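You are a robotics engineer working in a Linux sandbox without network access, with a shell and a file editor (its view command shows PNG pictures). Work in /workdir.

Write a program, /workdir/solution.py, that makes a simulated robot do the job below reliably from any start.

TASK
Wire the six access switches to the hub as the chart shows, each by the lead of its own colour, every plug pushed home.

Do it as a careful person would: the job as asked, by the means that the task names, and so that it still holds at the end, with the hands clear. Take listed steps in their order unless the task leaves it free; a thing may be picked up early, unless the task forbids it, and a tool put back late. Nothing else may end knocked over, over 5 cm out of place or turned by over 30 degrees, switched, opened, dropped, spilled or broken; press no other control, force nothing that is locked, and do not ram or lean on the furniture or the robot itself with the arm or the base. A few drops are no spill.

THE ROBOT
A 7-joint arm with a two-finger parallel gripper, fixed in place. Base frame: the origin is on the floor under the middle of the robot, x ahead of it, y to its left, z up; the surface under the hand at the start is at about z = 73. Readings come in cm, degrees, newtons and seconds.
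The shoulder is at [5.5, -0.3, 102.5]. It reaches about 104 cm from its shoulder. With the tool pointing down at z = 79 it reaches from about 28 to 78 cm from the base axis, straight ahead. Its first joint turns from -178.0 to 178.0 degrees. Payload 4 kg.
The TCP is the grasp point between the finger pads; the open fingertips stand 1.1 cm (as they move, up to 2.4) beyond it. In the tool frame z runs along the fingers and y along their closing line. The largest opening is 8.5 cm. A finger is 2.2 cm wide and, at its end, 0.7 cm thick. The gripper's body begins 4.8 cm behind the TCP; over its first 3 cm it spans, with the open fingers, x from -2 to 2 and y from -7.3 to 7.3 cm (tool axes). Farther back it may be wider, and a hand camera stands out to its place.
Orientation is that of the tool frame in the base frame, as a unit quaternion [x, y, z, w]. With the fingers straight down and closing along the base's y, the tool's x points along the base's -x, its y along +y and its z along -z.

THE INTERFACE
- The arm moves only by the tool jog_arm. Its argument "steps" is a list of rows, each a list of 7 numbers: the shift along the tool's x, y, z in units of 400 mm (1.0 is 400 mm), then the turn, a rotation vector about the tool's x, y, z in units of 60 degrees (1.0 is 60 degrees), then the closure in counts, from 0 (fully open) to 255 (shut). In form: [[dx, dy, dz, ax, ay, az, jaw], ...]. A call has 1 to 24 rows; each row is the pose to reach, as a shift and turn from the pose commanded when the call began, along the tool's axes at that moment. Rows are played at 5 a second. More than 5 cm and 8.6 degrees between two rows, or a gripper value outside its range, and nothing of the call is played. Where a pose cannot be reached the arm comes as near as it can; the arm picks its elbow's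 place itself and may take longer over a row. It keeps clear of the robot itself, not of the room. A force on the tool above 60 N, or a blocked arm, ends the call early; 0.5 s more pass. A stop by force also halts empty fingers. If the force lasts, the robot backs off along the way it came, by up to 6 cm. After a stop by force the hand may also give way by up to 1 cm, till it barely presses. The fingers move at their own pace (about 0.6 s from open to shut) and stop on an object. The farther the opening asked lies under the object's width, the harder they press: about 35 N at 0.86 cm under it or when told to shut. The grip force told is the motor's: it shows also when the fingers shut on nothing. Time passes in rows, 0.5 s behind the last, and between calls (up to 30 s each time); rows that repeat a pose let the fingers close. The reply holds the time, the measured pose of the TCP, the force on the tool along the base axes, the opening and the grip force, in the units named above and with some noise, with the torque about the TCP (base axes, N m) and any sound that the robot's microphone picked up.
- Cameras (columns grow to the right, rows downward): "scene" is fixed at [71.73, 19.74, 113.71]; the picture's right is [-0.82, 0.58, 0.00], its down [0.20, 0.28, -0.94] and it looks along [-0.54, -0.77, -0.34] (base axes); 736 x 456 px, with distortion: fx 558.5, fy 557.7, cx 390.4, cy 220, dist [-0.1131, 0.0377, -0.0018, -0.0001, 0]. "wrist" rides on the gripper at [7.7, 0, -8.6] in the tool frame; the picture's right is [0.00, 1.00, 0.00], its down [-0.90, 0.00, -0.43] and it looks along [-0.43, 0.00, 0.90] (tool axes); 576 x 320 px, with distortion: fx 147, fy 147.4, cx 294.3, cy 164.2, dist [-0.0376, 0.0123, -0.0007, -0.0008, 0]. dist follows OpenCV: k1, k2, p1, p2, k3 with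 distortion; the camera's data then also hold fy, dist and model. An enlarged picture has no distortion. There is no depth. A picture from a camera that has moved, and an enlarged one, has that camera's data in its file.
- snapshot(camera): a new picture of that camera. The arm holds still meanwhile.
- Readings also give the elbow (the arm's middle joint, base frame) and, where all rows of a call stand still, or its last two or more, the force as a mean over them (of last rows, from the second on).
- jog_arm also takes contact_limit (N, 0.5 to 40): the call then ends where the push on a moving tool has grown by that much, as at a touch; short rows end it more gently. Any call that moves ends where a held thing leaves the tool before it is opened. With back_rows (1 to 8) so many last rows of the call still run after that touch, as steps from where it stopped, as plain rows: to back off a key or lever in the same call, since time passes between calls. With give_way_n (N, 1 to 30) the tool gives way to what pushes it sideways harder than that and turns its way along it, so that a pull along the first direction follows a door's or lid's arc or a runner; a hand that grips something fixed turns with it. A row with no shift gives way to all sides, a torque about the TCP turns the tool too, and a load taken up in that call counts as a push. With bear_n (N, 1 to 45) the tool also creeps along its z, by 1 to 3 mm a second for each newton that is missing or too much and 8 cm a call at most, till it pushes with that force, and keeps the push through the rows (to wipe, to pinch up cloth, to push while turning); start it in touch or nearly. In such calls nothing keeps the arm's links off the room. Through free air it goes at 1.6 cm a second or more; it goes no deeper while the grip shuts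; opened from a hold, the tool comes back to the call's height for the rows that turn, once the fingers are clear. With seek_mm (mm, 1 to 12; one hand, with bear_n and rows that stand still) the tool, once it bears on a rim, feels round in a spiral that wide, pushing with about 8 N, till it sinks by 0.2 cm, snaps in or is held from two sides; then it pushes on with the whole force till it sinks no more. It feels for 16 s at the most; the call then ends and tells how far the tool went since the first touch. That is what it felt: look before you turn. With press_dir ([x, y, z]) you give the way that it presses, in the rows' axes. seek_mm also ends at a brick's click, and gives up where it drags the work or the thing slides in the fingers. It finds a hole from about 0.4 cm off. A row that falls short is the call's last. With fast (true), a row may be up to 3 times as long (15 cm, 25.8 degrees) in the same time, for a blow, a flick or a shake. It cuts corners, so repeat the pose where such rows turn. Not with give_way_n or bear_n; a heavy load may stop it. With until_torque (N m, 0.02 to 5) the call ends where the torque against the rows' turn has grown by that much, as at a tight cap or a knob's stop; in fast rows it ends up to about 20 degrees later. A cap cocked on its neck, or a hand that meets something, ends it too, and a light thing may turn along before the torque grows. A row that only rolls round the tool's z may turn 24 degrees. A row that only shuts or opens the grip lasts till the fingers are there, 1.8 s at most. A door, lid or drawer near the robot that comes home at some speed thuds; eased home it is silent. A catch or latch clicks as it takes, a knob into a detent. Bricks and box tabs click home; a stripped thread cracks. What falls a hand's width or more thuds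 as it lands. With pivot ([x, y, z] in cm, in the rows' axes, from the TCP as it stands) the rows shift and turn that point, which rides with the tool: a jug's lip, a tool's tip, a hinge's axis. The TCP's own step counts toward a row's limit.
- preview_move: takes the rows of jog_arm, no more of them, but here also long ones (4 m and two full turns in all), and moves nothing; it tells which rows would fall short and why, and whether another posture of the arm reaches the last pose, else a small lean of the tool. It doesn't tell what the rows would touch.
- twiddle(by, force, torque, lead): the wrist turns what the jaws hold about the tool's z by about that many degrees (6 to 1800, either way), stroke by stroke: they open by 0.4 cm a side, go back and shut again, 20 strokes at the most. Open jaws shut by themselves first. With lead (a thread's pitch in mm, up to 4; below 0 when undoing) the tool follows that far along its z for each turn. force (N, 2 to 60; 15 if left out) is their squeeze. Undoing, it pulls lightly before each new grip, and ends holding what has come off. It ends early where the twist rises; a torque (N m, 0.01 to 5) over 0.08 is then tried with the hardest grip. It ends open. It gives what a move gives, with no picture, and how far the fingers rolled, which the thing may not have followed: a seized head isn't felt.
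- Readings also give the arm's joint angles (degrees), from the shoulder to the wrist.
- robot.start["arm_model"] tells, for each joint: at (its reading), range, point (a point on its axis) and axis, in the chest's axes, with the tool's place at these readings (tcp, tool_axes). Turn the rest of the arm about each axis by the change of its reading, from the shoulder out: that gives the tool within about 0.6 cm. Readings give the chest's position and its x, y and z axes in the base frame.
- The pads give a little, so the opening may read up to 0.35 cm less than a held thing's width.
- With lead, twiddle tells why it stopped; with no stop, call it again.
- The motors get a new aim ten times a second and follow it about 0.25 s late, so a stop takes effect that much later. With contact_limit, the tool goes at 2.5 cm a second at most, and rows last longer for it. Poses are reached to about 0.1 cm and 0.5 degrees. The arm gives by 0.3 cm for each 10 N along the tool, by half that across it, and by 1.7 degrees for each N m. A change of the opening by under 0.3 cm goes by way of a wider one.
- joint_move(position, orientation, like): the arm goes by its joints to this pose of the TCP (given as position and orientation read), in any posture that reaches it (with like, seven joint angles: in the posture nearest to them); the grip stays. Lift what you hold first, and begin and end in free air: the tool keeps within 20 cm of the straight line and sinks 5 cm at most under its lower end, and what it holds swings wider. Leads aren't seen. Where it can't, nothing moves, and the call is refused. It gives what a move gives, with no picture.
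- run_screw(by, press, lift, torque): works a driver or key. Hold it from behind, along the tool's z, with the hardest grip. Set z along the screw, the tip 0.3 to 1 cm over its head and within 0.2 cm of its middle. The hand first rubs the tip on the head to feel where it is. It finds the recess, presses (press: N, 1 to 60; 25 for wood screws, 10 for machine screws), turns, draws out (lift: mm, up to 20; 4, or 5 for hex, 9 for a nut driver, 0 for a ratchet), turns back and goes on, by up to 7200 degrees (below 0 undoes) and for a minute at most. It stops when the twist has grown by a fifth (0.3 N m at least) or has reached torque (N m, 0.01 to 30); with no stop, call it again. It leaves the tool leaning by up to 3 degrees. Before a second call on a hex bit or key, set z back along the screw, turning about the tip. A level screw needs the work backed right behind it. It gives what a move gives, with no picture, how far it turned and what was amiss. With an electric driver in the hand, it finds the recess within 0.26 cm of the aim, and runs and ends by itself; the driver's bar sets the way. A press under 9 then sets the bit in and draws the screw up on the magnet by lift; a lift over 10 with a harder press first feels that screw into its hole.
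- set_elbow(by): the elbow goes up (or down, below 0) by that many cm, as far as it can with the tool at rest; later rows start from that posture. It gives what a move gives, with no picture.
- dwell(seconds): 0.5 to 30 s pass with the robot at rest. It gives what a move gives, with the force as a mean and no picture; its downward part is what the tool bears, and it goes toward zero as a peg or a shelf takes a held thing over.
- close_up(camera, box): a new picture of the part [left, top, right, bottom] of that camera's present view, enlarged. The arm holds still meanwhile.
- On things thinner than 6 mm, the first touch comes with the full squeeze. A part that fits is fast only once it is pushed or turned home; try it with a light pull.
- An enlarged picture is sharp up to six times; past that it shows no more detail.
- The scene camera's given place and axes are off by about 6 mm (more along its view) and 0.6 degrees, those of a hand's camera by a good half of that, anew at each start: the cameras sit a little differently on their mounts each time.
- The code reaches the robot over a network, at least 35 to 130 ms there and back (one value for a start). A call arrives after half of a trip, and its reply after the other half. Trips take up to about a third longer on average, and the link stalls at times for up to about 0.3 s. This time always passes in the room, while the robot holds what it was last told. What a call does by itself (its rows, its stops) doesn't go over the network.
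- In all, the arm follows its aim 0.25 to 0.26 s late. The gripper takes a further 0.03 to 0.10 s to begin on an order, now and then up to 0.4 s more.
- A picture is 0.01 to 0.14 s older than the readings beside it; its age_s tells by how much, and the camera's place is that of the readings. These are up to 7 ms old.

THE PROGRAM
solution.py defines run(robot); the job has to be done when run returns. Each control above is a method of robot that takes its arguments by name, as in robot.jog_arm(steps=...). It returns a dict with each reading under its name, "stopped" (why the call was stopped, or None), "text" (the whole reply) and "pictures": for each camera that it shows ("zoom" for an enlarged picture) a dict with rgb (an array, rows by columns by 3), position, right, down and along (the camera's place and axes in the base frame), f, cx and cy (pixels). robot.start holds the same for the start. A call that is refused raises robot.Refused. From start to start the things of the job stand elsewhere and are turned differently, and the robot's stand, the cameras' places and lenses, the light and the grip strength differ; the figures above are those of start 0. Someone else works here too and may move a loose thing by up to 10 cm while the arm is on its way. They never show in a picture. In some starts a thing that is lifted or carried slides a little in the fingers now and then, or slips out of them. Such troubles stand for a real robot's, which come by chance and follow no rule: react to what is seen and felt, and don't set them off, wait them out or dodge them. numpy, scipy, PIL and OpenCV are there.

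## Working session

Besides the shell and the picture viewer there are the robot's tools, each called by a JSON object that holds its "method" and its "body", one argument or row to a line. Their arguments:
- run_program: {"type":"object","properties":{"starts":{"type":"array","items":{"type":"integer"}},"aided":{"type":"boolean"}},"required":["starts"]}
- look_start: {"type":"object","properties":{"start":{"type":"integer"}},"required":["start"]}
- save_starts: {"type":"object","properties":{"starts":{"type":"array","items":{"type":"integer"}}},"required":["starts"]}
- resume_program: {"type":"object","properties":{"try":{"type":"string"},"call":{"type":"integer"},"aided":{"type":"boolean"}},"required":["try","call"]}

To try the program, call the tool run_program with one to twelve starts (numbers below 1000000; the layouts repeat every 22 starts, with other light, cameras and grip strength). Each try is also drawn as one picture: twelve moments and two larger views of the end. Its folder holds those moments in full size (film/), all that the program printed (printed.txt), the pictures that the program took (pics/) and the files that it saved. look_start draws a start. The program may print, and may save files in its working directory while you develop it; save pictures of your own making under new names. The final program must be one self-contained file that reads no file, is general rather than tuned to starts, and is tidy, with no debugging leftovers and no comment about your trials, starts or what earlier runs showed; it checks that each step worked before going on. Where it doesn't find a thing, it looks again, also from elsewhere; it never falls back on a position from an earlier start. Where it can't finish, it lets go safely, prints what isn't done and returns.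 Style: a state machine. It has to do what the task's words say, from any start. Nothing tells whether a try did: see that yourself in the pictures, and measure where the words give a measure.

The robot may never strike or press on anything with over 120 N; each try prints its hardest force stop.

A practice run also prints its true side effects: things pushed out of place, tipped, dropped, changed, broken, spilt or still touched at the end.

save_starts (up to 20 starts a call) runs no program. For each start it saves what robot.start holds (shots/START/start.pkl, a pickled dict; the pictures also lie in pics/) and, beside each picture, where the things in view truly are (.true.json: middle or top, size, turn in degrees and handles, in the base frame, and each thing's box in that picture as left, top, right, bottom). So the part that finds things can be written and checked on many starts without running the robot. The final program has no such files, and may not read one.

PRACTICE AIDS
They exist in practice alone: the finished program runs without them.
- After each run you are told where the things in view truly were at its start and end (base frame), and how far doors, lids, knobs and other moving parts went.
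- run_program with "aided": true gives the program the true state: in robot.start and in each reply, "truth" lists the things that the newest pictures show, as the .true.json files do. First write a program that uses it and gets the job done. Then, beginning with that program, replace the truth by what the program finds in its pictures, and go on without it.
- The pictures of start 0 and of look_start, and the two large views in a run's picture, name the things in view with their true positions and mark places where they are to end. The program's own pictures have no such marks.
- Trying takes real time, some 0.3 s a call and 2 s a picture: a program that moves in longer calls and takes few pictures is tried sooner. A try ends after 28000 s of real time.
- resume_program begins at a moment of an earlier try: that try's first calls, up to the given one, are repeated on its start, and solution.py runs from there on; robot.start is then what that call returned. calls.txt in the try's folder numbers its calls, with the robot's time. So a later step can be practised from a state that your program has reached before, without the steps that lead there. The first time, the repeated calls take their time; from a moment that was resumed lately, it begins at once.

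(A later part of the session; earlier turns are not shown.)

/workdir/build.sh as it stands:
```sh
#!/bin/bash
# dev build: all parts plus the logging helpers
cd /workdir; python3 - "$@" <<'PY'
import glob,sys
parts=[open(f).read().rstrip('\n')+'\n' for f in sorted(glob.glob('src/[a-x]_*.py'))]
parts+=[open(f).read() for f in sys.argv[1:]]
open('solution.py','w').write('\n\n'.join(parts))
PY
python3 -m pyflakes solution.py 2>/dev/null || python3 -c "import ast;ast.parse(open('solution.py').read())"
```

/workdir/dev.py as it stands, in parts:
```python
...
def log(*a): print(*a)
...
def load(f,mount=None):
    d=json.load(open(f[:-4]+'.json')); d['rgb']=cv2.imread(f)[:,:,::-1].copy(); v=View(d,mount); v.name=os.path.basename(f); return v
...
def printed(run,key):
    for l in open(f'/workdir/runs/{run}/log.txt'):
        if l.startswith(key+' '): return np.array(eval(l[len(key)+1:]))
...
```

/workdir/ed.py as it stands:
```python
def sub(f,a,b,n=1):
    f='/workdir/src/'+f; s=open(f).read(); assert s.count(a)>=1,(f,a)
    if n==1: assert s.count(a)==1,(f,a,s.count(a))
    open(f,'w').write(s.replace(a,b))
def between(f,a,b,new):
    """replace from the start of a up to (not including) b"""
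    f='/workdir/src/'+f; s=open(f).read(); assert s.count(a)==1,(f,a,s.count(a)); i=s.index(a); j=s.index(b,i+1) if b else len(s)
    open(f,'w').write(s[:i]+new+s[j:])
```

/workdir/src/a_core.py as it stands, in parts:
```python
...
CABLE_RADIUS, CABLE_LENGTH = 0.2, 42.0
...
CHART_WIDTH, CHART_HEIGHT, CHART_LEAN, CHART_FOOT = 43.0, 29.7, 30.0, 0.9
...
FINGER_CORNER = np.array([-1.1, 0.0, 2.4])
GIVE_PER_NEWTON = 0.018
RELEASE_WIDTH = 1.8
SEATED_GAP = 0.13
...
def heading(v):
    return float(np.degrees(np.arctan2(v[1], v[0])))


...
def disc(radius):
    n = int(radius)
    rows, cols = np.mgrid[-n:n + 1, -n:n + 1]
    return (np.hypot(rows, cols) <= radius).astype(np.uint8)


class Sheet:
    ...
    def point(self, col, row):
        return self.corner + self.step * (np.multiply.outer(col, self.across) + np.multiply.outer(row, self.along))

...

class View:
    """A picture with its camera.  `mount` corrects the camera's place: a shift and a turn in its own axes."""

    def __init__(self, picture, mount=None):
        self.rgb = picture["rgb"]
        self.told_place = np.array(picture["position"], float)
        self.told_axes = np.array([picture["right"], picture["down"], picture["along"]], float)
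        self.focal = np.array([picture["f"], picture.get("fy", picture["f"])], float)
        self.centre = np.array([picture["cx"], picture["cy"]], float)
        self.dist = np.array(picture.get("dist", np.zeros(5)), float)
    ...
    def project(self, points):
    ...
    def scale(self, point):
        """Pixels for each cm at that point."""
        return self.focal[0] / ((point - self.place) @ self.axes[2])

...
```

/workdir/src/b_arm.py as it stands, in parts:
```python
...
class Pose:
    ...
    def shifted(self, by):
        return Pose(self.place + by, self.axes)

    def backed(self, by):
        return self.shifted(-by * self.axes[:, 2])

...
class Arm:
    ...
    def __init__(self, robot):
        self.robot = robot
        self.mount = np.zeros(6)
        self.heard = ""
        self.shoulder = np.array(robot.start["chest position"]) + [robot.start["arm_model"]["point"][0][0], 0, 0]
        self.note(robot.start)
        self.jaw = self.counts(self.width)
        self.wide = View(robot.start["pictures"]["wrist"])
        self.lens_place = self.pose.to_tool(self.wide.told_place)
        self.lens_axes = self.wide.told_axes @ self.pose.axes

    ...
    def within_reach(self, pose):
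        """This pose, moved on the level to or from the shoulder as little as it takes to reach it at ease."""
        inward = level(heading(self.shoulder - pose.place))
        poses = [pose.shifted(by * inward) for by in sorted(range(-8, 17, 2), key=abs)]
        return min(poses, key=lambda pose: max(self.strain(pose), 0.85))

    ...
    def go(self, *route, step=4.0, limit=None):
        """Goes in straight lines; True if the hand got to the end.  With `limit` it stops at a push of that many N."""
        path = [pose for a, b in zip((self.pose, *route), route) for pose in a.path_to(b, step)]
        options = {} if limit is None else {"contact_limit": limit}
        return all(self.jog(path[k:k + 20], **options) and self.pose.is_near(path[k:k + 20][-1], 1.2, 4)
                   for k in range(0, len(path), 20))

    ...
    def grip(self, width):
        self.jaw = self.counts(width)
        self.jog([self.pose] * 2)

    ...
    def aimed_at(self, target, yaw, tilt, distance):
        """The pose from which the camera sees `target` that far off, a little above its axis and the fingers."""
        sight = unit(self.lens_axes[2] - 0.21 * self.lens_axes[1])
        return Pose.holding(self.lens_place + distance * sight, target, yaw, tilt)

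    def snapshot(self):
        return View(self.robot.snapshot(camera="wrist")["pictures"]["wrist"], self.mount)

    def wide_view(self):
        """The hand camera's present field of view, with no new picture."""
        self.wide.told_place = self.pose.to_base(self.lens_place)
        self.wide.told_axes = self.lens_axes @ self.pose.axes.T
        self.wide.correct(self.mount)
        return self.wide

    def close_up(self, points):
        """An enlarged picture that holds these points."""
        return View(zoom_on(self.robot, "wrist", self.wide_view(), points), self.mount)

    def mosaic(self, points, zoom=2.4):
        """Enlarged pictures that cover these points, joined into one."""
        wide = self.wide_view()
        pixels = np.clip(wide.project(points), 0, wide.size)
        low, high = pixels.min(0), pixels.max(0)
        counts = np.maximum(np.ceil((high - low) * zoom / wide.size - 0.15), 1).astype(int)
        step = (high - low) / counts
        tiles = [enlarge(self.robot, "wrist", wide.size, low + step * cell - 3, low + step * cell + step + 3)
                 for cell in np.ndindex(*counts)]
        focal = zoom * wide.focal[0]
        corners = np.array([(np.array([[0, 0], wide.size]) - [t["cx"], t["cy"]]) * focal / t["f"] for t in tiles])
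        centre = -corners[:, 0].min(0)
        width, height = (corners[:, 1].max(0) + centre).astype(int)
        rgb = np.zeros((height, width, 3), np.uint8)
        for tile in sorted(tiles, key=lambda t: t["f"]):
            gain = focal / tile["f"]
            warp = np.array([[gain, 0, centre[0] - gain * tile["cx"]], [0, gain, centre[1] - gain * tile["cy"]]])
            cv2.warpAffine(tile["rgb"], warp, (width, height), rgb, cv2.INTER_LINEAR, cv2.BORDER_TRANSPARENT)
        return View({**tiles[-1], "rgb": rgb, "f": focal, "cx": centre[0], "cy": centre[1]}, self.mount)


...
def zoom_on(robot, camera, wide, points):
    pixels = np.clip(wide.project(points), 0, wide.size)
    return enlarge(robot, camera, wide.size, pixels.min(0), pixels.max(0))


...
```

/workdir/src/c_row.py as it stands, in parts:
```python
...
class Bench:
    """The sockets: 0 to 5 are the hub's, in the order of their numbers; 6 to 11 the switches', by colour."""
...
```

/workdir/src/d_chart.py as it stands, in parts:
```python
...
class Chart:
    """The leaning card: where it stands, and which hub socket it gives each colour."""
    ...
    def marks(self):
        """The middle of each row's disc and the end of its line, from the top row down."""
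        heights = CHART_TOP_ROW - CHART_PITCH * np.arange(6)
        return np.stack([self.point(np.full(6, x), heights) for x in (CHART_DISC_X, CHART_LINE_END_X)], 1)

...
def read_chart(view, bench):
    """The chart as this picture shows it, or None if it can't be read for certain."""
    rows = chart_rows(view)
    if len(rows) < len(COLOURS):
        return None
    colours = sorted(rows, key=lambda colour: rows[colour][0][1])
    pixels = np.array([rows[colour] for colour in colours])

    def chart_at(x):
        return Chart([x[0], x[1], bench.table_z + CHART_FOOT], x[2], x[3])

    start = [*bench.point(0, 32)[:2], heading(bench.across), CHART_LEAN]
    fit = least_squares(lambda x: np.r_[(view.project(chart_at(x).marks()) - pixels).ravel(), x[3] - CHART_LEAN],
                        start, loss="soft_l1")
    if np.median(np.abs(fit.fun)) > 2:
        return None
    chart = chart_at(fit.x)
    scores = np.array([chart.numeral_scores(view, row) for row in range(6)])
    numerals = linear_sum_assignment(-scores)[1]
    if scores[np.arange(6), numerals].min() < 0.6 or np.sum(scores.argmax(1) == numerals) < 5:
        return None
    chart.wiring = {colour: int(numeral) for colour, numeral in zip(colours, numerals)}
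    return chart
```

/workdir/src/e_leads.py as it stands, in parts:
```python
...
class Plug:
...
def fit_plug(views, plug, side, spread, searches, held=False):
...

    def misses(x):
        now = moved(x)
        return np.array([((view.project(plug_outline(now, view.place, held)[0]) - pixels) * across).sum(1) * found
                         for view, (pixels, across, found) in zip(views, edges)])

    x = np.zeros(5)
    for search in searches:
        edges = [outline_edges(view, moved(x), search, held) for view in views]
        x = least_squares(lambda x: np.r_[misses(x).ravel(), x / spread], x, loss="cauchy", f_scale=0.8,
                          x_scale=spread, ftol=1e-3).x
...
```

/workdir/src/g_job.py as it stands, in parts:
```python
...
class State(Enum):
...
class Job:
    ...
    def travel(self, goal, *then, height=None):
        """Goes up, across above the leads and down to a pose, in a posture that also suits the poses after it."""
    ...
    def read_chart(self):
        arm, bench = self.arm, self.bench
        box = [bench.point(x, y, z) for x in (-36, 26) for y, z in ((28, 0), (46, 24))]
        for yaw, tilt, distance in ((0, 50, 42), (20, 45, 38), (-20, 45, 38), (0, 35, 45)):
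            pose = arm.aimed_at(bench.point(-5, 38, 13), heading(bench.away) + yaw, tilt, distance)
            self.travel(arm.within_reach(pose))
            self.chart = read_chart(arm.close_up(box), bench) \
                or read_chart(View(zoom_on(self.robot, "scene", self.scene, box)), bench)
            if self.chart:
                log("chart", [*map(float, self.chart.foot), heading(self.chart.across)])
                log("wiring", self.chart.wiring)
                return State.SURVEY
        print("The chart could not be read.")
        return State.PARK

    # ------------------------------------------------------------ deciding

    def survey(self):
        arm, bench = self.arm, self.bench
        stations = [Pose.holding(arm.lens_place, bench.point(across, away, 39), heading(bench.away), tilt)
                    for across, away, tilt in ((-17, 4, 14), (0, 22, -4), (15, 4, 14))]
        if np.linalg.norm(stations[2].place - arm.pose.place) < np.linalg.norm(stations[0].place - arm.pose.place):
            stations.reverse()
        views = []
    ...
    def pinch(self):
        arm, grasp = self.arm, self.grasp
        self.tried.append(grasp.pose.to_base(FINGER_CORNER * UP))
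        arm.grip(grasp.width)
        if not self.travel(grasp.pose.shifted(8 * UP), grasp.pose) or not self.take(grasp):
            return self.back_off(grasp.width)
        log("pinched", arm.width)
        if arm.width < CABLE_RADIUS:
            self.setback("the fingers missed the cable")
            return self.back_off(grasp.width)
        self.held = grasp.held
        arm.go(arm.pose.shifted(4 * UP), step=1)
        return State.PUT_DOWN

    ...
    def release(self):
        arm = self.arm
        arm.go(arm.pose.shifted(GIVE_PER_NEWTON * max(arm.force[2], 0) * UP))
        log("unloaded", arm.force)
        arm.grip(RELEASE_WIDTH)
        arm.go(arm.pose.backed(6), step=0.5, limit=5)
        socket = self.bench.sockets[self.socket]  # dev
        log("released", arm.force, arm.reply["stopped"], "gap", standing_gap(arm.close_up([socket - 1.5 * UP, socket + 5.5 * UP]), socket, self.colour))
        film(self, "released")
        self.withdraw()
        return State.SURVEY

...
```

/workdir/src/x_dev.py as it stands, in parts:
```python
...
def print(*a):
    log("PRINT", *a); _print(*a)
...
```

View /workdir/v/a.png

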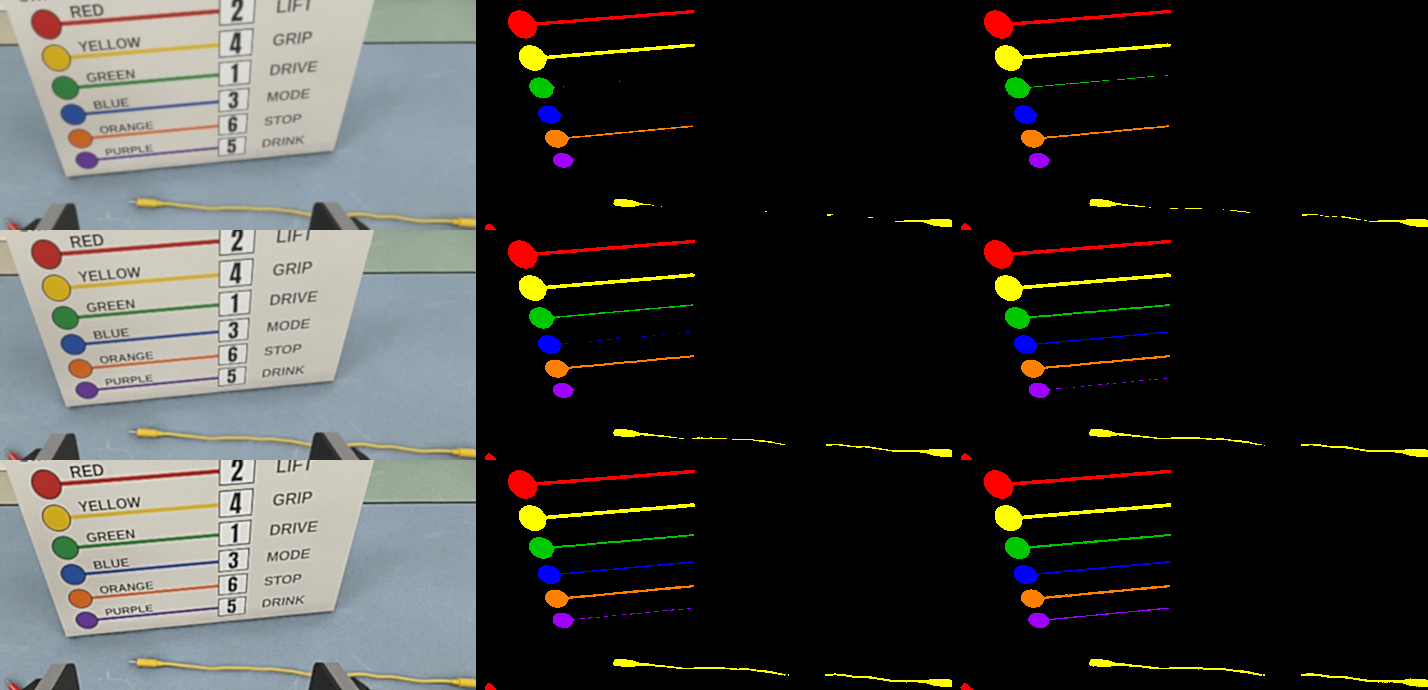

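```bash
cd /workdir && cat > e.py <<'E'
from ed import *
sub('a_core.py','''class View:
    """A picture with''','''def softness(rgb):
    """How much a camera's pictures need sharpening, by the steepness of their edges: 0 for a sharp one."""
    grey = rgb.astype(np.float32).mean(2)
    slope, span = np.hypot(*np.gradient(grey)), cv2.morphologyEx(grey, cv2.MORPH_GRADIENT, disc(3))
    edges = (slope == cv2.dilate(slope, disc(1))) & (span > 50)
    return float(np.clip((0.54 - np.percentile(slope[edges] / span[edges], 80)) / 0.08, 0, 2)) if edges.any() else 0.0


def sharpened(picture, amount):
    rgb = picture["rgb"]
    return {**picture, "rgb": cv2.addWeighted(rgb, 1 + amount, cv2.GaussianBlur(rgb, (0, 0), 1.0), -amount, 0)}


class View:
    """A picture with''')
sub('a_core.py','GIVE_PER_NEWTON = 0.018\n','')
sub('b_arm.py','''        self.lens_place = self.pose''','''        self.softness = softness(self.wide.rgb)
        log("softness", self.softness)
        self.lens_place = self.pose''')
sub('b_arm.py','View(self.robot.snapshot(camera="wrist")["pictures"]["wrist"], self.mount)','View(sharpened(self.robot.snapshot(camera="wrist")["pictures"]["wrist"], self.softness), self.mount)')
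sub('b_arm.py','View(zoom_on(self.robot, "wrist", self.wide_view(), points), self.mount)','View(sharpened(zoom_on(self.robot, "wrist", self.wide_view(), points), self.softness), self.mount)')
sub('b_arm.py','''        focal = zoom * wide''','''        tiles = [sharpened(tile, self.softness) for tile in tiles]
        focal = zoom * wide''')
between('d_chart.py','''    def chart_at(x):''','''    scores = np.array''','''    def misses(x):
        return (view.project(Chart(x[:3], *x[3:]).marks()) - pixels).ravel() / view.scale(start[:3])

    start = np.r_[bench.point(0, 32, CHART_FOOT), heading(bench.across), CHART_LEAN]
    fit = least_squares(lambda x: np.r_[misses(x) / 0.15, (x - start)[[2, 4]] / [0.3, 1]], start, loss="soft_l1")
    if np.median(np.abs(misses(fit.x))) > 0.3:
        return None
    chart = Chart(fit.x[:3], *fit.x[3:])
''')
between('g_job.py','''        for yaw, tilt, distance in ((0, 50, 42)''','''    # ------------------------------------------------------------ deciding''','''        for yaw, tilt, distance in ((0, 50, 42), (20, 45, 38), (-20, 45, 38), (0, 35, 45)):
            pose = arm.aimed_at(bench.point(-5, 38, 13), heading(bench.away) + yaw, tilt, distance)
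            self.travel(arm.within_reach(pose))
            self.chart = read_chart(arm.mosaic(box, 3.6), bench)
            if self.chart:
                break
        else:
            self.chart = read_chart(View(zoom_on(self.robot, "scene", self.scene, box)), bench)
        if self.chart is None:
            print("The chart could not be read.")
            return State.PARK
        log("chart", [*map(float, self.chart.foot), heading(self.chart.across)])
        log("wiring", self.chart.wiring)
        return State.SURVEY

''')
between('g_job.py','''        arm.go(arm.pose.shifted(GIVE_PER''','''        socket = self.bench.sockets[self.socket]  # dev''','''        arm.grip(RELEASE_WIDTH)
        arm.go(arm.pose.backed(1), step=0.5)
        arm.go(arm.pose.backed(5), step=0.5, limit=5)
''')
sub('g_job.py','if arm.width < CABLE_RADIUS:','if arm.width < 0.6 * CABLE_RADIUS:')
E
python3 e.py; cat ed.py; sed -n '/def release/,/def withdraw/p' src/g_job.py; sed -n '/^def read_chart/,$p' src/d_chart.py; sed -n '/def read_chart/,/deciding/p' src/g_job.py
cat > t23.py <<'E'
from dev import *
for r in sorted(os.listdir('runs')):
    if not r.startswith(('016','017')): continue
    mount=printed(r,'mount'); b=Bench(printed(r,'sockets')); c=printed(r,'chart')
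    fs=sorted(glob.glob(f'runs/{r}/pics/*zoom.png'),key=lambda f:int(os.path.basename(f).split('_')[0]))
    so=softness(load(sorted(glob.glob(f'runs/{r}/pics/*wrist.png'))[0]).rgb)
    for f in fs[15:24]:
        d=json.load(open(f[:-4]+'.json')); d['rgb']=cv2.imread(f)[:,:,::-1].copy(); sc=d['rgb'].shape[1]!=576
        v=View(d) if sc else View(sharpened(d,so),mount)
        ch=read_chart(v,b)
        if ch: print(r,round(so,1),'scene' if sc else 'wrist',(ch.foot-c[:3]).round(2) if c is not None else ch.foot,list(ch.wiring.items()))
E
python3 t23.py
```

```text
def sub(f,a,b,n=1):
    f='/workdir/src/'+f; s=open(f).read(); assert s.count(a)>=1,(f,a)
    if n==1: assert s.count(a)==1,(f,a,s.count(a))
    open(f,'w').write(s.replace(a,b))
def between(f,a,b,new):
    """replace from the start of a up to (not including) b"""
    f='/workdir/src/'+f; s=open(f).read(); assert s.count(a)==1,(f,a,s.count(a)); i=s.index(a); j=s.index(b,i+1) if b else len(s)
    open(f,'w').write(s[:i]+new+s[j:])
    def release(self):
        arm = self.arm
        arm.grip(RELEASE_WIDTH)
        arm.go(arm.pose.backed(1), step=0.5)
        arm.go(arm.pose.backed(5), step=0.5, limit=5)
        socket = self.bench.sockets[self.socket]  # dev
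        log("released", arm.force, arm.reply["stopped"], "gap", standing_gap(arm.close_up([socket - 1.5 * UP, socket + 5.5 * UP]), socket, self.colour))
        film(self, "released")
        self.withdraw()
        return State.SURVEY

    def withdraw(self):
def read_chart(view, bench):
    """The chart as this picture shows it, or None if it can't be read for certain."""
    rows = chart_rows(view)
    if len(rows) < len(COLOURS):
        return None
    colours = sorted(rows, key=lambda colour: rows[colour][0][1])
    pixels = np.array([rows[colour] for colour in colours])

    def misses(x):
        return (view.project(Chart(x[:3], *x[3:]).marks()) - pixels).ravel() / view.scale(start[:3])

    start = np.r_[bench.point(0, 32, CHART_FOOT), heading(bench.across), CHART_LEAN]
    fit = least_squares(lambda x: np.r_[misses(x) / 0.15, (x - start)[[2, 4]] / [0.3, 1]], start, loss="soft_l1")
    if np.median(np.abs(misses(fit.x))) > 0.3:
        return None
    chart = Chart(fit.x[:3], *fit.x[3:])
    scores = np.array([chart.numeral_scores(view, row) for row in range(6)])
    numerals = linear_sum_assignment(-scores)[1]
    if scores[np.arange(6), numerals].min() < 0.6 or np.sum(scores.argmax(1) == numerals) < 5:
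        return None
    chart.wiring = {colour: int(numeral) for colour, numeral in zip(colours, numerals)}
    return chart
    def read_chart(self):
        arm, bench = self.arm, self.bench
        box = [bench.point(x, y, z) for x in (-36, 26) for y, z in ((28, 0), (46, 24))]
        for yaw, tilt, distance in ((0, 50, 42), (20, 45, 38), (-20, 45, 38), (0, 35, 45)):
            pose = arm.aimed_at(bench.point(-5, 38, 13), heading(bench.away) + yaw, tilt, distance)
            self.travel(arm.within_reach(pose))
            self.chart = read_chart(arm.mosaic(box, 3.6), bench)
            if self.chart:
                break
        else:
            self.chart = read_chart(View(zoom_on(self.robot, "scene", self.scene, box)), bench)
        if self.chart is None:
            print("The chart could not be read.")
            return State.PARK
        log("chart", [*map(float, self.chart.foot), heading(self.chart.across)])
        log("wiring", self.chart.wiring)
        return State.SURVEY

    # ------------------------------------------------------------ deciding
016_start1 0.0 wrist [-0.03  0.02  0.04] [(0, 1), (2, 3), (3, 0), (4, 2), (1, 5), (5, 4)]
016_start10 0.0 wrist [-0.04  0.03  0.06] [(0, 1), (2, 3), (3, 0), (4, 2), (1, 5), (5, 4)]
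016_start11 1.7 scene [ 0.8  -0.16 -0.32] [(0, 1), (2, 3), (3, 0), (4, 2), (1, 5), (5, 4)]
016_start13 0.5 wrist [-2.53 -0.01  0.04] [(0, 1), (2, 3), (3, 0), (4, 2), (1, 5), (5, 4)]
016_start13 0.5 scene [-1.87 -0.21  0.53] [(0, 1), (2, 3), (3, 0), (4, 2), (1, 5), (5, 4)]
016_start15 0.0 wrist [-0.    0.    0.01] [(0, 1), (2, 3), (3, 0), (4, 2), (1, 5), (5, 4)]
016_start21 0.0 wrist [-0.06  0.03  0.07] [(0, 1), (2, 3), (3, 0), (4, 2), (1, 5), (5, 4)]
016_start5 0.4 wrist [-0.06 -0.06  0.08] [(0, 1), (2, 3), (3, 0), (4, 2), (1, 5), (5, 4)]
016_start7 0.0 wrist [-0.04  0.04  0.07] [(0, 1), (2, 3), (3, 0), (4, 2), (1, 5), (5, 4)]
017_start27 0.5 wrist [-1.08  0.97  0.08] [(0, 1), (2, 3), (3, 0), (4, 2), (1, 5), (5, 4)]
017_start27 0.5 scene [-1.47  1.26  0.64] [(0, 1), (2, 3), (3, 0), (4, 2), (1, 5), (5, 4)]
017_start33 0.0 wrist [-0.08  0.12  0.18] [(0, 1), (2, 3), (3, 0), (4, 2), (1, 5), (5, 4)]
017_start37 1.7 scene [ 42.141 -56.345  72.058] [(0, 1), (2, 3), (3, 0), (4, 2), (1, 5), (5, 4)]
017_start37 1.7 scene [ 41.937 -56.359  72.125] [(0, 1), (2, 3), (3, 0), (4, 2), (1, 5), (5, 4)]
017_start37 1.7 scene [ 41.928 -56.358  72.128] [(0, 1), (2, 3), (3, 0), (4, 2), (1, 5), (5, 4)]
```

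```bash
cd /workdir && ./build.sh && python3 -c "import ast;ast.parse(open('solution.py').read())" && cat lc.sh && df -h . | tail -1 && nproc
```

```text
#!/bin/bash
# lc.sh RUN [width]: compact log, one line a survey
grep -E "^(survey|chosen|PRINT|TRAVEL|lay|berth|push|pinched|shallow|released|inspect|seat|unplug|SNAG|EXC|REFUSED|home|calib)" /workdir/runs/$1/log.txt | awk '/^survey/{printf "\n%s: ", $2; next} {printf "%s | ", $0}' | sed -E 's/berth lean/BL/g; s/cost ([0-9.]*) \[[^]]*\]//g; s/\[[ 0-9.e-]*\] \[[ 0-9.e-]*\] //g; s/array//g; s/stopped in row/row/g; s/the force on the tool changed by as much as was asked; the commanded pose now lies on the row.s line, as far along as the tool got/LIMIT/g; s/released \[[^]]*\] None/rel/g; s/heard: //g; s/(\.[0-9]{2})[0-9]{4,}/\1/g; s/chosen //g; s/ +/ /g' | cut -c1-${2:-300}; echo
/dev/vda        252G  4.0G   78G   5% /
2
```

{"method": "run_program", "body": {
  "starts": [136,159,149,168,37,100,143,173,106,16,3,8]
}}

```text
start 136: the program ran to its end; ended at 2001 s after 1642 calls; force stops 1, the hardest at 60 N; side effects: none; picture: runs/022_start136/film.png
truly, at the start (base frame, cm): red lead middle [34.4, -53.2, 73.5]; red plug middle [51.0, -37.0, 73.5], turned 125.0 degrees; red plug middle [19.5, -71.0, 73.5], turned -42.0 degrees; yellow lead middle [43.2, -65.3, 73.3]; yellow plug middle [60.7, -49.8, 73.5], turned -48.0 degrees; yellow plug middle [25.6, -80.6, 73.5], turned 131.0 degrees; green lead middle [32.8, -50.9, 73.3]; green plug middle [49.7, -34.8, 73.5], turned -27.0 degrees; green plug middle [15.8, -66.9, 73.5], turned 104.0 degrees; blue lead middle [29.2, -60.9, 73.6]; blue plug middle [48.2, -47.6, 73.5], turned 129.0 degrees; blue plug middle [12.4, -76.8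, 73.5], turned -37.0 degrees; orange lead middle [42.5, -49.4, 73.3]; orange plug middle [61.5, -35.9, 73.5], turned 124.0 degrees; orange plug middle [23.6, -63.0, 73.5], turned 119.0 degrees; purple lead middle [45.9, -52.3, 73.4]
truly, at the end (base frame, cm): red lead middle [38.5, -33.3, 81.9]; red plug middle [50.6, -23.7, 76.2], turned -56.0 degrees; red plug middle [30.5, -40.2, 76.8], turned -170.0 degrees; yellow lead middle [31.2, -34.0, 84.5]; yellow plug middle [45.3, -29.0, 76.2], turned 98.0 degrees; yellow plug middle [25.7, -45.0, 76.8], turned 55.0 degrees; green lead middle [32.8, -29.8, 82.9]; green plug middle [40.0, -34.3, 76.2], turned 19.0 degrees; green plug middle [32.9, -37.8, 76.8], turned 6.0 degrees; blue lead middle [19.0, -48.3, 81.4]; blue plug middle [28.1, -42.6, 76.8], turned 83.0 degrees; blue plug middle [17.4, -56.9, 76.2], turned 90.0 degrees; orange lead middle [15.2, -49.6, 80.5]; orange plug middle [20.9, -49.9, 76.8], turned 53.0 degrees; orange plug middle [12.1, -62.2, 76.2], turned 17.0 degrees; purple lead middle [11.7, -53.0, 83.4]
purple lead: something is in the fingers' way
blue lead: a plug has come out
blue lead: the plug is not where it was seen
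blue lead: the fingers did not shut on the plug alone
All six leads are plugged in.

start 159: the program ran to its end; ended at 1381 s after 1141 calls; force stops 0; side effects: none; picture: runs/022_start159/film.png
truly, at the start (base frame, cm): red lead middle [41.6, -27.8, 73.7]; red plug middle [50.7, -7.7, 73.6], turned 143.0 degrees; red plug middle [43.7, -49.8, 73.5], turned 18.0 degrees; yellow lead middle [63.1, -14.7, 73.3]; yellow plug middle [62.2, 8.6, 73.5], turned 2.0 degrees; yellow plug middle [63.8, -38.1, 73.5], turned -179.0 degrees; green lead middle [44.6, -18.3, 74.2]; green plug middle [53.5, 2.6, 73.5], turned 172.0 degrees; green plug middle [29.9, -35.4, 74.1], turned -128.0 degrees; blue lead middle [53.4, -28.0, 73.3]; blue plug middle [53.4, -4.6, 73.5], turned 169.0 degrees; blue plug middle [53.4, -51.3, 73.5], turned 9.0 degrees; orange lead middle [47.3, -18.9, 73.4]; orange plug middle [46.6, 4.1, 73.5], turned -10.0 degrees; orange plug middle [49.3, -41.9, 73.5], turned 176.0 degrees; purple lead middle [58.1, -30.4, 73.3]
truly, at the end (base frame, cm): red lead middle [31.5, -4.4, 85.2]; red plug middle [37.5, 9.0, 76.2], turned 176.0 degrees; red plug middle [35.0, -16.9, 76.8], turned 47.0 degrees; yellow lead middle [36.6, -13.4, 81.8]; yellow plug middle [37.5, 1.5, 76.2], turned -107.0 degrees; yellow plug middle [35.0, -23.7, 76.8], turned -7.0 degrees; green lead middle [32.3, -15.1, 84.8]; green plug middle [37.5, -6.0, 76.2], turned -176.0 degrees; green plug middle [35.0, -13.5, 76.8], turned 74.0 degrees; blue lead middle [30.3, -28.5, 85.4]; blue plug middle [35.0, -20.3, 76.8], turned 137.0 degrees; blue plug middle [37.5, -38.0, 76.2], turned 6.0 degrees; orange lead middle [40.8, -33.4, 78.3];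 orange plug middle [35.0, -30.5, 76.8], turned 4.0 degrees; orange plug middle [37.5, -45.5, 76.2], turned 19.0 degrees; purple lead middle [35.2, -37.8, 81.4]
orange lead: there is no way to stand over its socket
All six leads are plugged in.

start 149: the program ran to its end; ended at 1361 s after 1083 calls; force stops 0; side effects: none; picture: runs/022_start149/film.png
truly, at the start (base frame, cm): red lead middle [48.9, -16.8, 73.3]; red plug middle [50.6, 6.5, 73.5], turned 150.0 degrees; red plug middle [47.2, -40.1, 73.5], turned 144.0 degrees; yellow lead middle [60.4, -19.7, 73.3]; yellow plug middle [60.5, 3.7, 73.5], turned 0.0 degrees; yellow plug middle [60.2, -43.0, 73.5], turned 179.0 degrees; green lead middle [42.4, -22.1, 73.3]; green plug middle [42.7, 1.2, 73.5], turned 12.0 degrees; green plug middle [42.0, -45.5, 73.5], turned 161.0 degrees; blue lead middle [50.7, -25.0, 73.3]; blue plug middle [53.4, -1.8, 73.5], turned 101.0 degrees; blue plug middle [48.0, -48.2, 73.5], turned 4.0 degrees; orange lead middle [47.6, -4.6, 73.3]; orange plug middle [48.0, 18.7, 73.5], turned 165.0 degrees; orange plug middle [46.4, -27.9, 73.5], turned 163.0 degrees; purple lead middle [56.7, -26.7, 73.3]
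truly, at the end (base frame, cm): red lead middle [33.0, 0.0, 85.6]; red plug middle [37.5, 14.0, 76.2], turned -178.0 degrees; red plug middle [35.0, -11.9, 76.8], turned -4.0 degrees; yellow lead middle [38.2, -10.0, 79.5]; yellow plug middle [37.5, 6.5, 76.2], turned -167.0 degrees; yellow plug middle [35.0, -18.7, 76.8], turned 45.0 degrees; green lead middle [32.6, -6.7, 87.3]; green plug middle [37.5, -1.0, 76.2], turned 173.0 degrees; green plug middle [35.0, -8.5, 76.8], turned 101.0 degrees; blue lead middle [31.2, -23.5, 86.4]; blue plug middle [35.0, -15.3, 76.8], turned 128.0 degrees; blue plug middle [37.5, -33.0, 76.2], turned 12.0 degrees; orange lead middle [31.0, -31.4, 86.1]; orange plug middle [35.0, -25.5, 76.8], turned 102.0 degrees; orange plug middle [37.5, -40.5, 76.2], turned 22.0 degrees; purple lead middle [32.7, -33.7, 85.5]
blue lead: there is no room for the fingers
All six leads are plugged in.

start 168: the program ran to its end; ended at 1392 s after 1125 calls; force stops 0; side effects: none; picture: runs/022_start168/film.png
truly, at the start (base frame, cm): red lead middle [28.1, -52.0, 73.3]; red plug middle [45.0, -36.0, 73.5], turned 33.0 degrees; red plug middle [11.1, -68.0, 73.5], turned 123.0 degrees; yellow lead middle [24.7, -68.6, 73.3]; yellow plug middle [41.6, -52.4, 73.5], turned -46.0 degrees; yellow plug middle [7.8, -84.6, 73.5], turned 133.0 degrees; green lead middle [16.8, -55.1, 73.3]; green plug middle [31.2, -36.7, 73.5], turned -23.0 degrees; green plug middle [2.6, -73.5, 73.5], turned 35.0 degrees; blue lead middle [20.6, -61.9, 73.3]; blue plug middle [37.0, -45.3, 73.5], turned 61.0 degrees; blue plug middle [4.1, -78.4, 73.5], turned -34.0 degrees; orange lead middle [28.8, -47.3, 73.5]; orange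 plug middle [44.0, -29.9, 73.5], turned -46.0 degrees; orange plug middle [19.5, -68.0, 73.5], turned 172.0 degrees; purple lead middle [28.4, -60.7, 73.3]
truly, at the end (base frame, cm): red lead middle [21.4, -28.9, 81.1]; red plug middle [36.4, -23.7, 76.2], turned 125.0 degrees; red plug middle [16.3, -40.2, 76.8], turned 95.0 degrees; yellow lead middle [18.9, -38.4, 81.3]; yellow plug middle [31.1, -29.0, 76.2], turned 145.0 degrees; yellow plug middle [11.6, -45.0, 76.8], turned 5.0 degrees; green lead middle [16.2, -39.1, 79.5]; green plug middle [25.8, -34.3, 76.2], turned 148.0 degrees; green plug middle [18.8, -37.8, 76.8], turned -8.0 degrees; blue lead middle [3.7, -44.5, 81.1]; blue plug middle [14.0, -42.6, 76.8], turned 72.0 degrees; blue plug middle [3.2, -56.9, 76.2], turned -6.0 degrees; orange lead middle [0.0, -50.2, 81.3]; orange plug middle [6.8, -49.9, 76.8], turned 49.0 degrees; orange plug middle [-2.1, -62.2, 76.2], turned 6.0 degrees; purple lead middle [-3.3, -52.9, 80.6]
red lead: there is no room for the fingers
red lead: there is no room for the fingers
red lead: there is no room for the fingers
All six leads are plugged in.
The plug in hub socket 3 is not seen to be home.

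start 37: the program ran to its end; ended at 1973 s after 1573 calls; force stops 0; side effects: none; picture: runs/022_start37/film.png
truly, at the start (base frame, cm): red lead middle [38.7, -20.3, 74.3]; red plug middle [55.7, -31.0, 73.5], turned -86.0 degrees; red plug middle [30.4, -2.2, 68.8], turned 51.0 degrees; yellow lead middle [28.1, -62.2, 73.3]; yellow plug middle [45.6, -46.7, 73.5], turned -48.0 degrees; yellow plug middle [10.5, -77.5, 73.5], turned 131.0 degrees; green lead middle [18.3, -46.2, 74.6]; green plug middle [14.5, -26.6, 73.9], turned 32.0 degrees; green plug middle [7.4, -65.0, 73.5], turned 138.0 degrees; blue lead middle [26.6, -55.4, 73.3]; blue plug middle [38.9, -36.1, 73.5], turned 156.0 degrees; blue plug middle [10.6, -72.3, 73.5], turned 90.0 degrees; orange lead middle [31.7, -38.5, 73.3]; orange plug middle [46.5, -20.4, 73.5], turned 131.0 degrees; orange plug middle [16.9, -56.5, 73.5], turned 129.0 degrees; purple lead middle [32.7, -47.1, 73.5]
truly, at the end (base frame, cm): red lead middle [30.5, -27.9, 82.2]; red plug middle [43.5, -16.6, 76.2], turned -160.0 degrees; red plug middle [23.4, -33.1, 76.8], turned -157.0 degrees; yellow lead middle [25.9, -28.9, 86.8]; yellow plug middle [38.2, -21.9, 76.2], turned 131.0 degrees; yellow plug middle [18.6, -38.0, 76.8], turned -22.0 degrees; green lead middle [25.6, -31.1, 81.0]; green plug middle [32.9, -27.2, 76.2], turned -21.0 degrees; green plug middle [25.8, -30.8, 76.8], turned 171.0 degrees; blue lead middle [17.5, -44.9, 86.6]; blue plug middle [21.0, -35.6, 76.8], turned 40.0 degrees; blue plug middle [10.3, -49.9, 76.2], turned -30.0 degrees; orange lead middle [12.4, -46.4, 77.5]; orange plug middle [13.8, -42.8, 76.8], turned 71.0 degrees; orange plug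 middle [5.0, -55.1, 76.2], turned -10.0 degrees; purple lead middle [9.0, -48.1, 81.3]
purple lead: the plug did not go in
green lead: the plug did not go in
All six leads are plugged in.

start 100: the program ran to its end; ended at 1316 s after 1102 calls; force stops 0; side effects: none; picture: runs/022_start100/film.png
truly, at the start (base frame, cm): red lead middle [51.9, -28.3, 73.7]; red plug middle [45.8, -5.8, 73.6], turned 20.0 degrees; red plug middle [55.4, -51.3, 73.5], turned -170.0 degrees; yellow lead middle [61.9, -18.3, 73.3]; yellow plug middle [62.6, 5.1, 73.5], turned -1.0 degrees; yellow plug middle [61.2, -41.6, 73.5], turned 178.0 degrees; green lead middle [42.7, -30.3, 73.3]; green plug middle [43.0, -7.0, 73.5], turned 15.0 degrees; green plug middle [42.4, -53.7, 73.5], turned 156.0 degrees; blue lead middle [48.8, -38.7, 73.3]; blue plug middle [53.3, -15.9, 73.5], turned 9.0 degrees; blue plug middle [44.3, -61.6, 73.5], turned 77.0 degrees; orange lead middle [49.0, -20.5, 73.5]; orange plug middle [49.4, 2.5, 73.5], turned 171.0 degrees; orange plug middle [55.0, -42.8, 73.5], turned 20.0 degrees; purple lead middle [56.9, -19.2, 73.3]
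truly, at the end (base frame, cm): red lead middle [34.1, -9.7, 86.8]; red plug middle [37.5, 4.0, 76.2], turned -28.0 degrees; red plug middle [35.0, -21.9, 76.8], turned -66.0 degrees; yellow lead middle [33.6, -17.2, 86.6]; yellow plug middle [37.5, -3.5, 76.2], turned -168.0 degrees; yellow plug middle [35.0, -28.7, 76.8], turned 61.0 degrees; green lead middle [30.6, -16.8, 85.7]; green plug middle [37.5, -11.0, 76.2], turned 180.0 degrees; green plug middle [35.0, -18.5, 76.8], turned 63.0 degrees; blue lead middle [37.4, -28.5, 79.0]; blue plug middle [35.0, -25.3, 76.8], turned 145.0 degrees; blue plug middle [37.5, -43.0, 76.2], turned 13.0 degrees; orange lead middle [29.9, -42.3, 84.7]; orange plug middle [35.0, -35.5, 76.8], turned -70.0 degrees; orange plug middle [37.5, -50.5, 76.2], turned -158.0 degrees; purple lead middle [31.5, -43.7, 84.4]
purple lead: there is no room for the fingers
purple lead: there is no room for the fingers
All six leads are plugged in.

start 143: the program ran to its end; ended at 1174 s after 917 calls; force stops 0; side effects: none; picture: runs/022_start143/film.png
truly, at the start (base frame, cm): red lead middle [40.7, -46.7, 73.3]; red plug middle [57.2, -30.2, 73.5], turned 46.0 degrees; red plug middle [24.1, -63.1, 73.5], turned 123.0 degrees; yellow lead middle [45.1, -67.7, 73.3]; yellow plug middle [61.6, -51.1, 73.5], turned -44.0 degrees; yellow plug middle [28.6, -84.2, 73.5], turned 134.0 degrees; green lead middle [36.4, -52.9, 73.3]; green plug middle [52.6, -36.2, 73.5], turned -36.0 degrees; green plug middle [20.1, -69.6, 73.5], turned 122.0 degrees; blue lead middle [47.1, -56.6, 73.3]; blue plug middle [63.6, -40.1, 73.5], turned 132.0 degrees; blue plug middle [30.5, -73.0, 73.5], turned -49.0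 degrees; orange lead middle [41.9, -52.9, 73.3]; orange plug middle [58.9, -36.9, 73.5], turned -7.0 degrees; orange plug middle [24.9, -69.0, 73.5], turned 128.0 degrees; purple lead middle [39.2, -65.1, 73.4]
truly, at the end (base frame, cm): red lead middle [39.7, -31.0, 81.1]; red plug middle [54.1, -27.2, 76.2], turned 75.0 degrees; red plug middle [34.0, -43.8, 76.8], turned 88.0 degrees; yellow lead middle [37.4, -40.6, 80.9]; yellow plug middle [48.8, -32.5, 76.2], turned 84.0 degrees; yellow plug middle [29.2, -48.6, 76.8], turned 55.0 degrees; green lead middle [36.4, -43.2, 79.6]; green plug middle [43.5, -37.8, 76.2], turned -150.0 degrees; green plug middle [36.4, -41.4, 76.8], turned 64.0 degrees; blue lead middle [25.7, -49.2, 80.4]; blue plug middle [31.6, -46.2, 76.8], turned 68.0 degrees; blue plug middle [20.9, -60.5, 76.2], turned 16.0 degrees; orange lead middle [15.8, -55.0, 85.2]; orange plug middle [24.4, -53.4, 76.8], turned 80.0 degrees; orange plug middle [15.6, -65.8, 76.2], turned 33.0 degrees; purple lead middle [16.1, -58.1, 85.9]
All six leads are plugged in.

start 173: the program ran to its end; ended at 1196 s after 944 calls; force stops 0; side effects: none; picture: runs/022_start173/film.png
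truly, at the start (base frame, cm): red lead middle [39.1, -40.1, 73.3]; red plug middle [52.7, -21.1, 73.5], turned 136.0 degrees; red plug middle [23.2, -56.9, 73.5], turned -22.0 degrees; yellow lead middle [34.5, -64.1, 73.3]; yellow plug middle [50.8, -47.4, 73.5], turned -44.0 degrees; yellow plug middle [18.0, -80.7, 73.5], turned 134.0 degrees; green lead middle [28.5, -44.0, 73.3]; green plug middle [44.9, -27.3, 73.5], turned -32.0 degrees; green plug middle [12.2, -60.7, 73.5], turned 117.0 degrees; blue lead middle [24.0, -63.4, 73.3]; blue plug middle [40.5, -46.9, 73.5], turned 130.0 degrees; blue plug middle [7.6, -79.9, 73.5], turned -37.0 degrees; orange lead middle [30.3, -52.8, 73.6]; orange plug middle [50.8, -50.6, 73.7], turned 164.0 degrees; orange plug middle [13.4, -67.3, 73.5], turned 134.0 degrees; purple lead middle [38.9, -52.5, 73.3]
truly, at the end (base frame, cm): red lead middle [30.4, -30.0, 86.0]; red plug middle [43.5, -23.7, 76.2], turned 105.0 degrees; red plug middle [23.4, -40.2, 76.8], turned 39.0 degrees; yellow lead middle [25.7, -35.6, 86.4]; yellow plug middle [38.2, -29.0, 76.2], turned 109.0 degrees; yellow plug middle [18.6, -45.0, 76.8], turned 29.0 degrees; green lead middle [26.2, -36.1, 87.8]; green plug middle [32.9, -34.3, 76.2], turned 125.0 degrees; green plug middle [25.8, -37.9, 76.8], turned 167.0 degrees; blue lead middle [13.4, -47.4, 87.7]; blue plug middle [21.0, -42.6, 76.8], turned 108.0 degrees; blue plug middle [10.3, -56.9, 76.2], turned -3.0 degrees; orange lead middle [10.5, -51.4, 79.9]; orange plug middle [13.8, -49.8, 76.8], turned 15.0 degrees; orange plug middle [5.0, -62.2, 76.2], turned 6.0 degrees; purple lead middle [8.7, -56.1, 82.0]
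orange lead: there is no room for the fingers
orange lead: there is no room for the fingers
orange lead: there is no room for the fingers
All six leads are plugged in.

start 106: the simulator could not run this start; take another

start 16: the program ran to its end; ended at 1096 s after 869 calls; force stops 0; side effects: none; picture: runs/022_start16/film.png
truly, at the start (base frame, cm): red lead middle [49.9, -21.7, 73.3]; red plug middle [49.3, 1.6, 73.5], turned 147.0 degrees; red plug middle [50.4, -45.1, 73.5], turned 161.0 degrees; yellow lead middle [61.4, -32.9, 73.3]; yellow plug middle [59.6, -9.6, 73.5], turned 5.0 degrees; yellow plug middle [63.0, -56.1, 73.5], turned -176.0 degrees; green lead middle [43.8, -26.1, 73.3]; green plug middle [41.6, -2.8, 73.5], turned 16.0 degrees; green plug middle [46.2, -49.3, 73.5], turned -177.0 degrees; blue lead middle [53.4, -31.3, 73.3]; blue plug middle [53.9, -7.9, 73.5], turned 159.0 degrees; blue plug middle [52.9, -54.6, 73.5], turned 4.0 degrees; orange lead middle [47.1, -11.9, 73.3]; orange plug middle [48.7, 11.3, 73.5], turned 16.0 degrees; orange plug middle [46.8, -35.2, 73.5], turned -178.0 degrees; purple lead middle [56.7, -16.7, 73.3]
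truly, at the end (base frame, cm): red lead middle [36.9, -8.6, 78.7]; red plug middle [37.5, 9.0, 76.2], turned -178.0 degrees; red plug middle [35.0, -16.9, 76.8], turned 55.0 degrees; yellow lead middle [31.9, -12.1, 85.3]; yellow plug middle [37.5, 1.5, 76.2], turned -174.0 degrees; yellow plug middle [35.0, -23.7, 76.8], turned 48.0 degrees; green lead middle [36.2, -17.2, 81.7]; green plug middle [37.5, -6.0, 76.2], turned -176.0 degrees; green plug middle [35.0, -13.5, 76.8], turned 69.0 degrees; blue lead middle [36.0, -24.7, 79.2]; blue plug middle [35.0, -20.3, 76.8], turned 113.0 degrees; blue plug middle [37.5, -38.0, 76.2], turned 11.0 degrees; orange lead middle [29.9, -36.8, 84.8]; orange plug middle [35.0, -30.5, 76.8], turned 113.0 degrees; orange plug middle [37.5, -45.5, 76.2], turned 30.0 degrees; purple lead middle [31.9, -38.9, 84.5]
blue lead: there is no room for the fingers
All six leads are plugged in.

start 3: the program ran to its end; ended at 1173 s after 924 calls; force stops 0; side effects: none; picture: runs/022_start3/film.png
truly, at the start (base frame, cm): red lead middle [31.3, -47.5, 73.3]; red plug middle [47.7, -30.9, 73.5], turned 100.0 degrees; red plug middle [14.8, -64.1, 73.5], turned 115.0 degrees; yellow lead middle [17.6, -66.3, 73.5]; yellow plug middle [37.4, -54.0, 73.5], turned 125.0 degrees; yellow plug middle [-1.5, -79.7, 73.5], turned -54.0 degrees; green lead middle [17.5, -54.5, 73.3]; green plug middle [31.7, -36.0, 73.5], turned -17.0 degrees; green plug middle [3.2, -73.0, 73.5], turned 110.0 degrees; blue lead middle [20.5, -64.0, 73.3]; blue plug middle [35.9, -46.5, 73.5], turned 122.0 degrees; blue plug middle [5.1, -81.5, 73.5], turned -37.0 degrees; orange lead middle [23.4, -49.7, 73.3]; orange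 plug middle [37.5, -31.1, 73.5], turned 95.0 degrees; orange plug middle [9.4, -68.4, 73.5], turned 134.0 degrees; purple lead middle [32.3, -55.9, 73.3]
truly, at the end (base frame, cm): red lead middle [22.1, -28.8, 84.6]; red plug middle [36.4, -23.7, 76.2], turned 123.0 degrees; red plug middle [16.3, -40.2, 76.8], turned 24.0 degrees; yellow lead middle [19.8, -38.2, 79.6]; yellow plug middle [31.1, -29.0, 76.2], turned 74.0 degrees; yellow plug middle [11.5, -45.0, 76.8], turned 82.0 degrees; green lead middle [15.2, -38.7, 80.8]; green plug middle [25.8, -34.3, 76.2], turned 134.0 degrees; green plug middle [18.7, -37.8, 76.8], turned 1.0 degrees; blue lead middle [11.5, -45.6, 80.4]; blue plug middle [14.0, -42.7, 76.9], turned 66.0 degrees; blue plug middle [3.2, -56.9, 76.2], turned -4.0 degrees; orange lead middle [-1.4, -50.5, 84.4]; orange plug middle [6.7, -49.8, 76.8], turned 57.0 degrees; orange plug middle [-2.1, -62.2, 76.2], turned 5.0 degrees; purple lead middle [-1.7, -53.7, 84.1]
All six leads are plugged in.
The plug in hub socket 2 is not seen to be home.

start 8: the program ran to its end; ended at 1107 s after 828 calls; force stops 0; side effects: none; picture: runs/022_start8/film.png
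truly, at the start (base frame, cm): red lead middle [23.4, -56.0, 73.5]; red plug middle [39.6, -39.6, 73.5], turned 148.0 degrees; red plug middle [4.6, -69.5, 73.5], turned -50.0 degrees; yellow lead middle [37.5, -58.3, 73.3]; yellow plug middle [53.5, -41.3, 73.5], turned -43.0 degrees; yellow plug middle [21.4, -75.2, 73.5], turned 136.0 degrees; green lead middle [19.7, -49.4, 73.3]; green plug middle [36.2, -32.8, 73.5], turned -35.0 degrees; green plug middle [3.2, -65.9, 73.5], turned 121.0 degrees; blue lead middle [17.8, -64.1, 73.3]; blue plug middle [34.8, -48.0, 73.5], turned -46.0 degrees; blue plug middle [0.7, -80.0, 73.5], turned 133.0 degrees; orange lead middle [27.4, -46.1, 73.3]; orange plug middle [45.2, -31.1, 73.5], turned -42.0 degrees; orange plug middle [10.6, -62.1, 73.5], turned 139.0 degrees; purple lead middle [27.3, -61.4, 73.3]
truly, at the end (base frame, cm): red lead middle [22.7, -29.5, 85.5]; red plug middle [36.4, -23.7, 76.2], turned 125.0 degrees; red plug middle [16.3, -40.2, 76.8], turned 4.0 degrees; yellow lead middle [21.4, -39.0, 80.7]; yellow plug middle [31.1, -29.0, 76.2], turned 157.0 degrees; yellow plug middle [11.6, -45.1, 76.8], turned -3.0 degrees; green lead middle [17.0, -40.3, 79.4]; green plug middle [25.8, -34.3, 76.2], turned 137.0 degrees; green plug middle [18.8, -37.9, 76.8], turned 15.0 degrees; blue lead middle [5.1, -45.1, 85.2]; blue plug middle [13.9, -42.6, 76.8], turned 44.0 degrees; blue plug middle [3.2, -56.9, 76.2], turned -16.0 degrees; orange lead middle [-1.8, -50.4, 83.7]; orange plug middle [6.7, -49.8, 76.8], turned 79.0 degrees; orange plug middle [-2.1, -62.2, 76.2], turned 0.0 degrees; purple lead middle [1.4, -55.9, 81.2]
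All six leads are plugged in.
```

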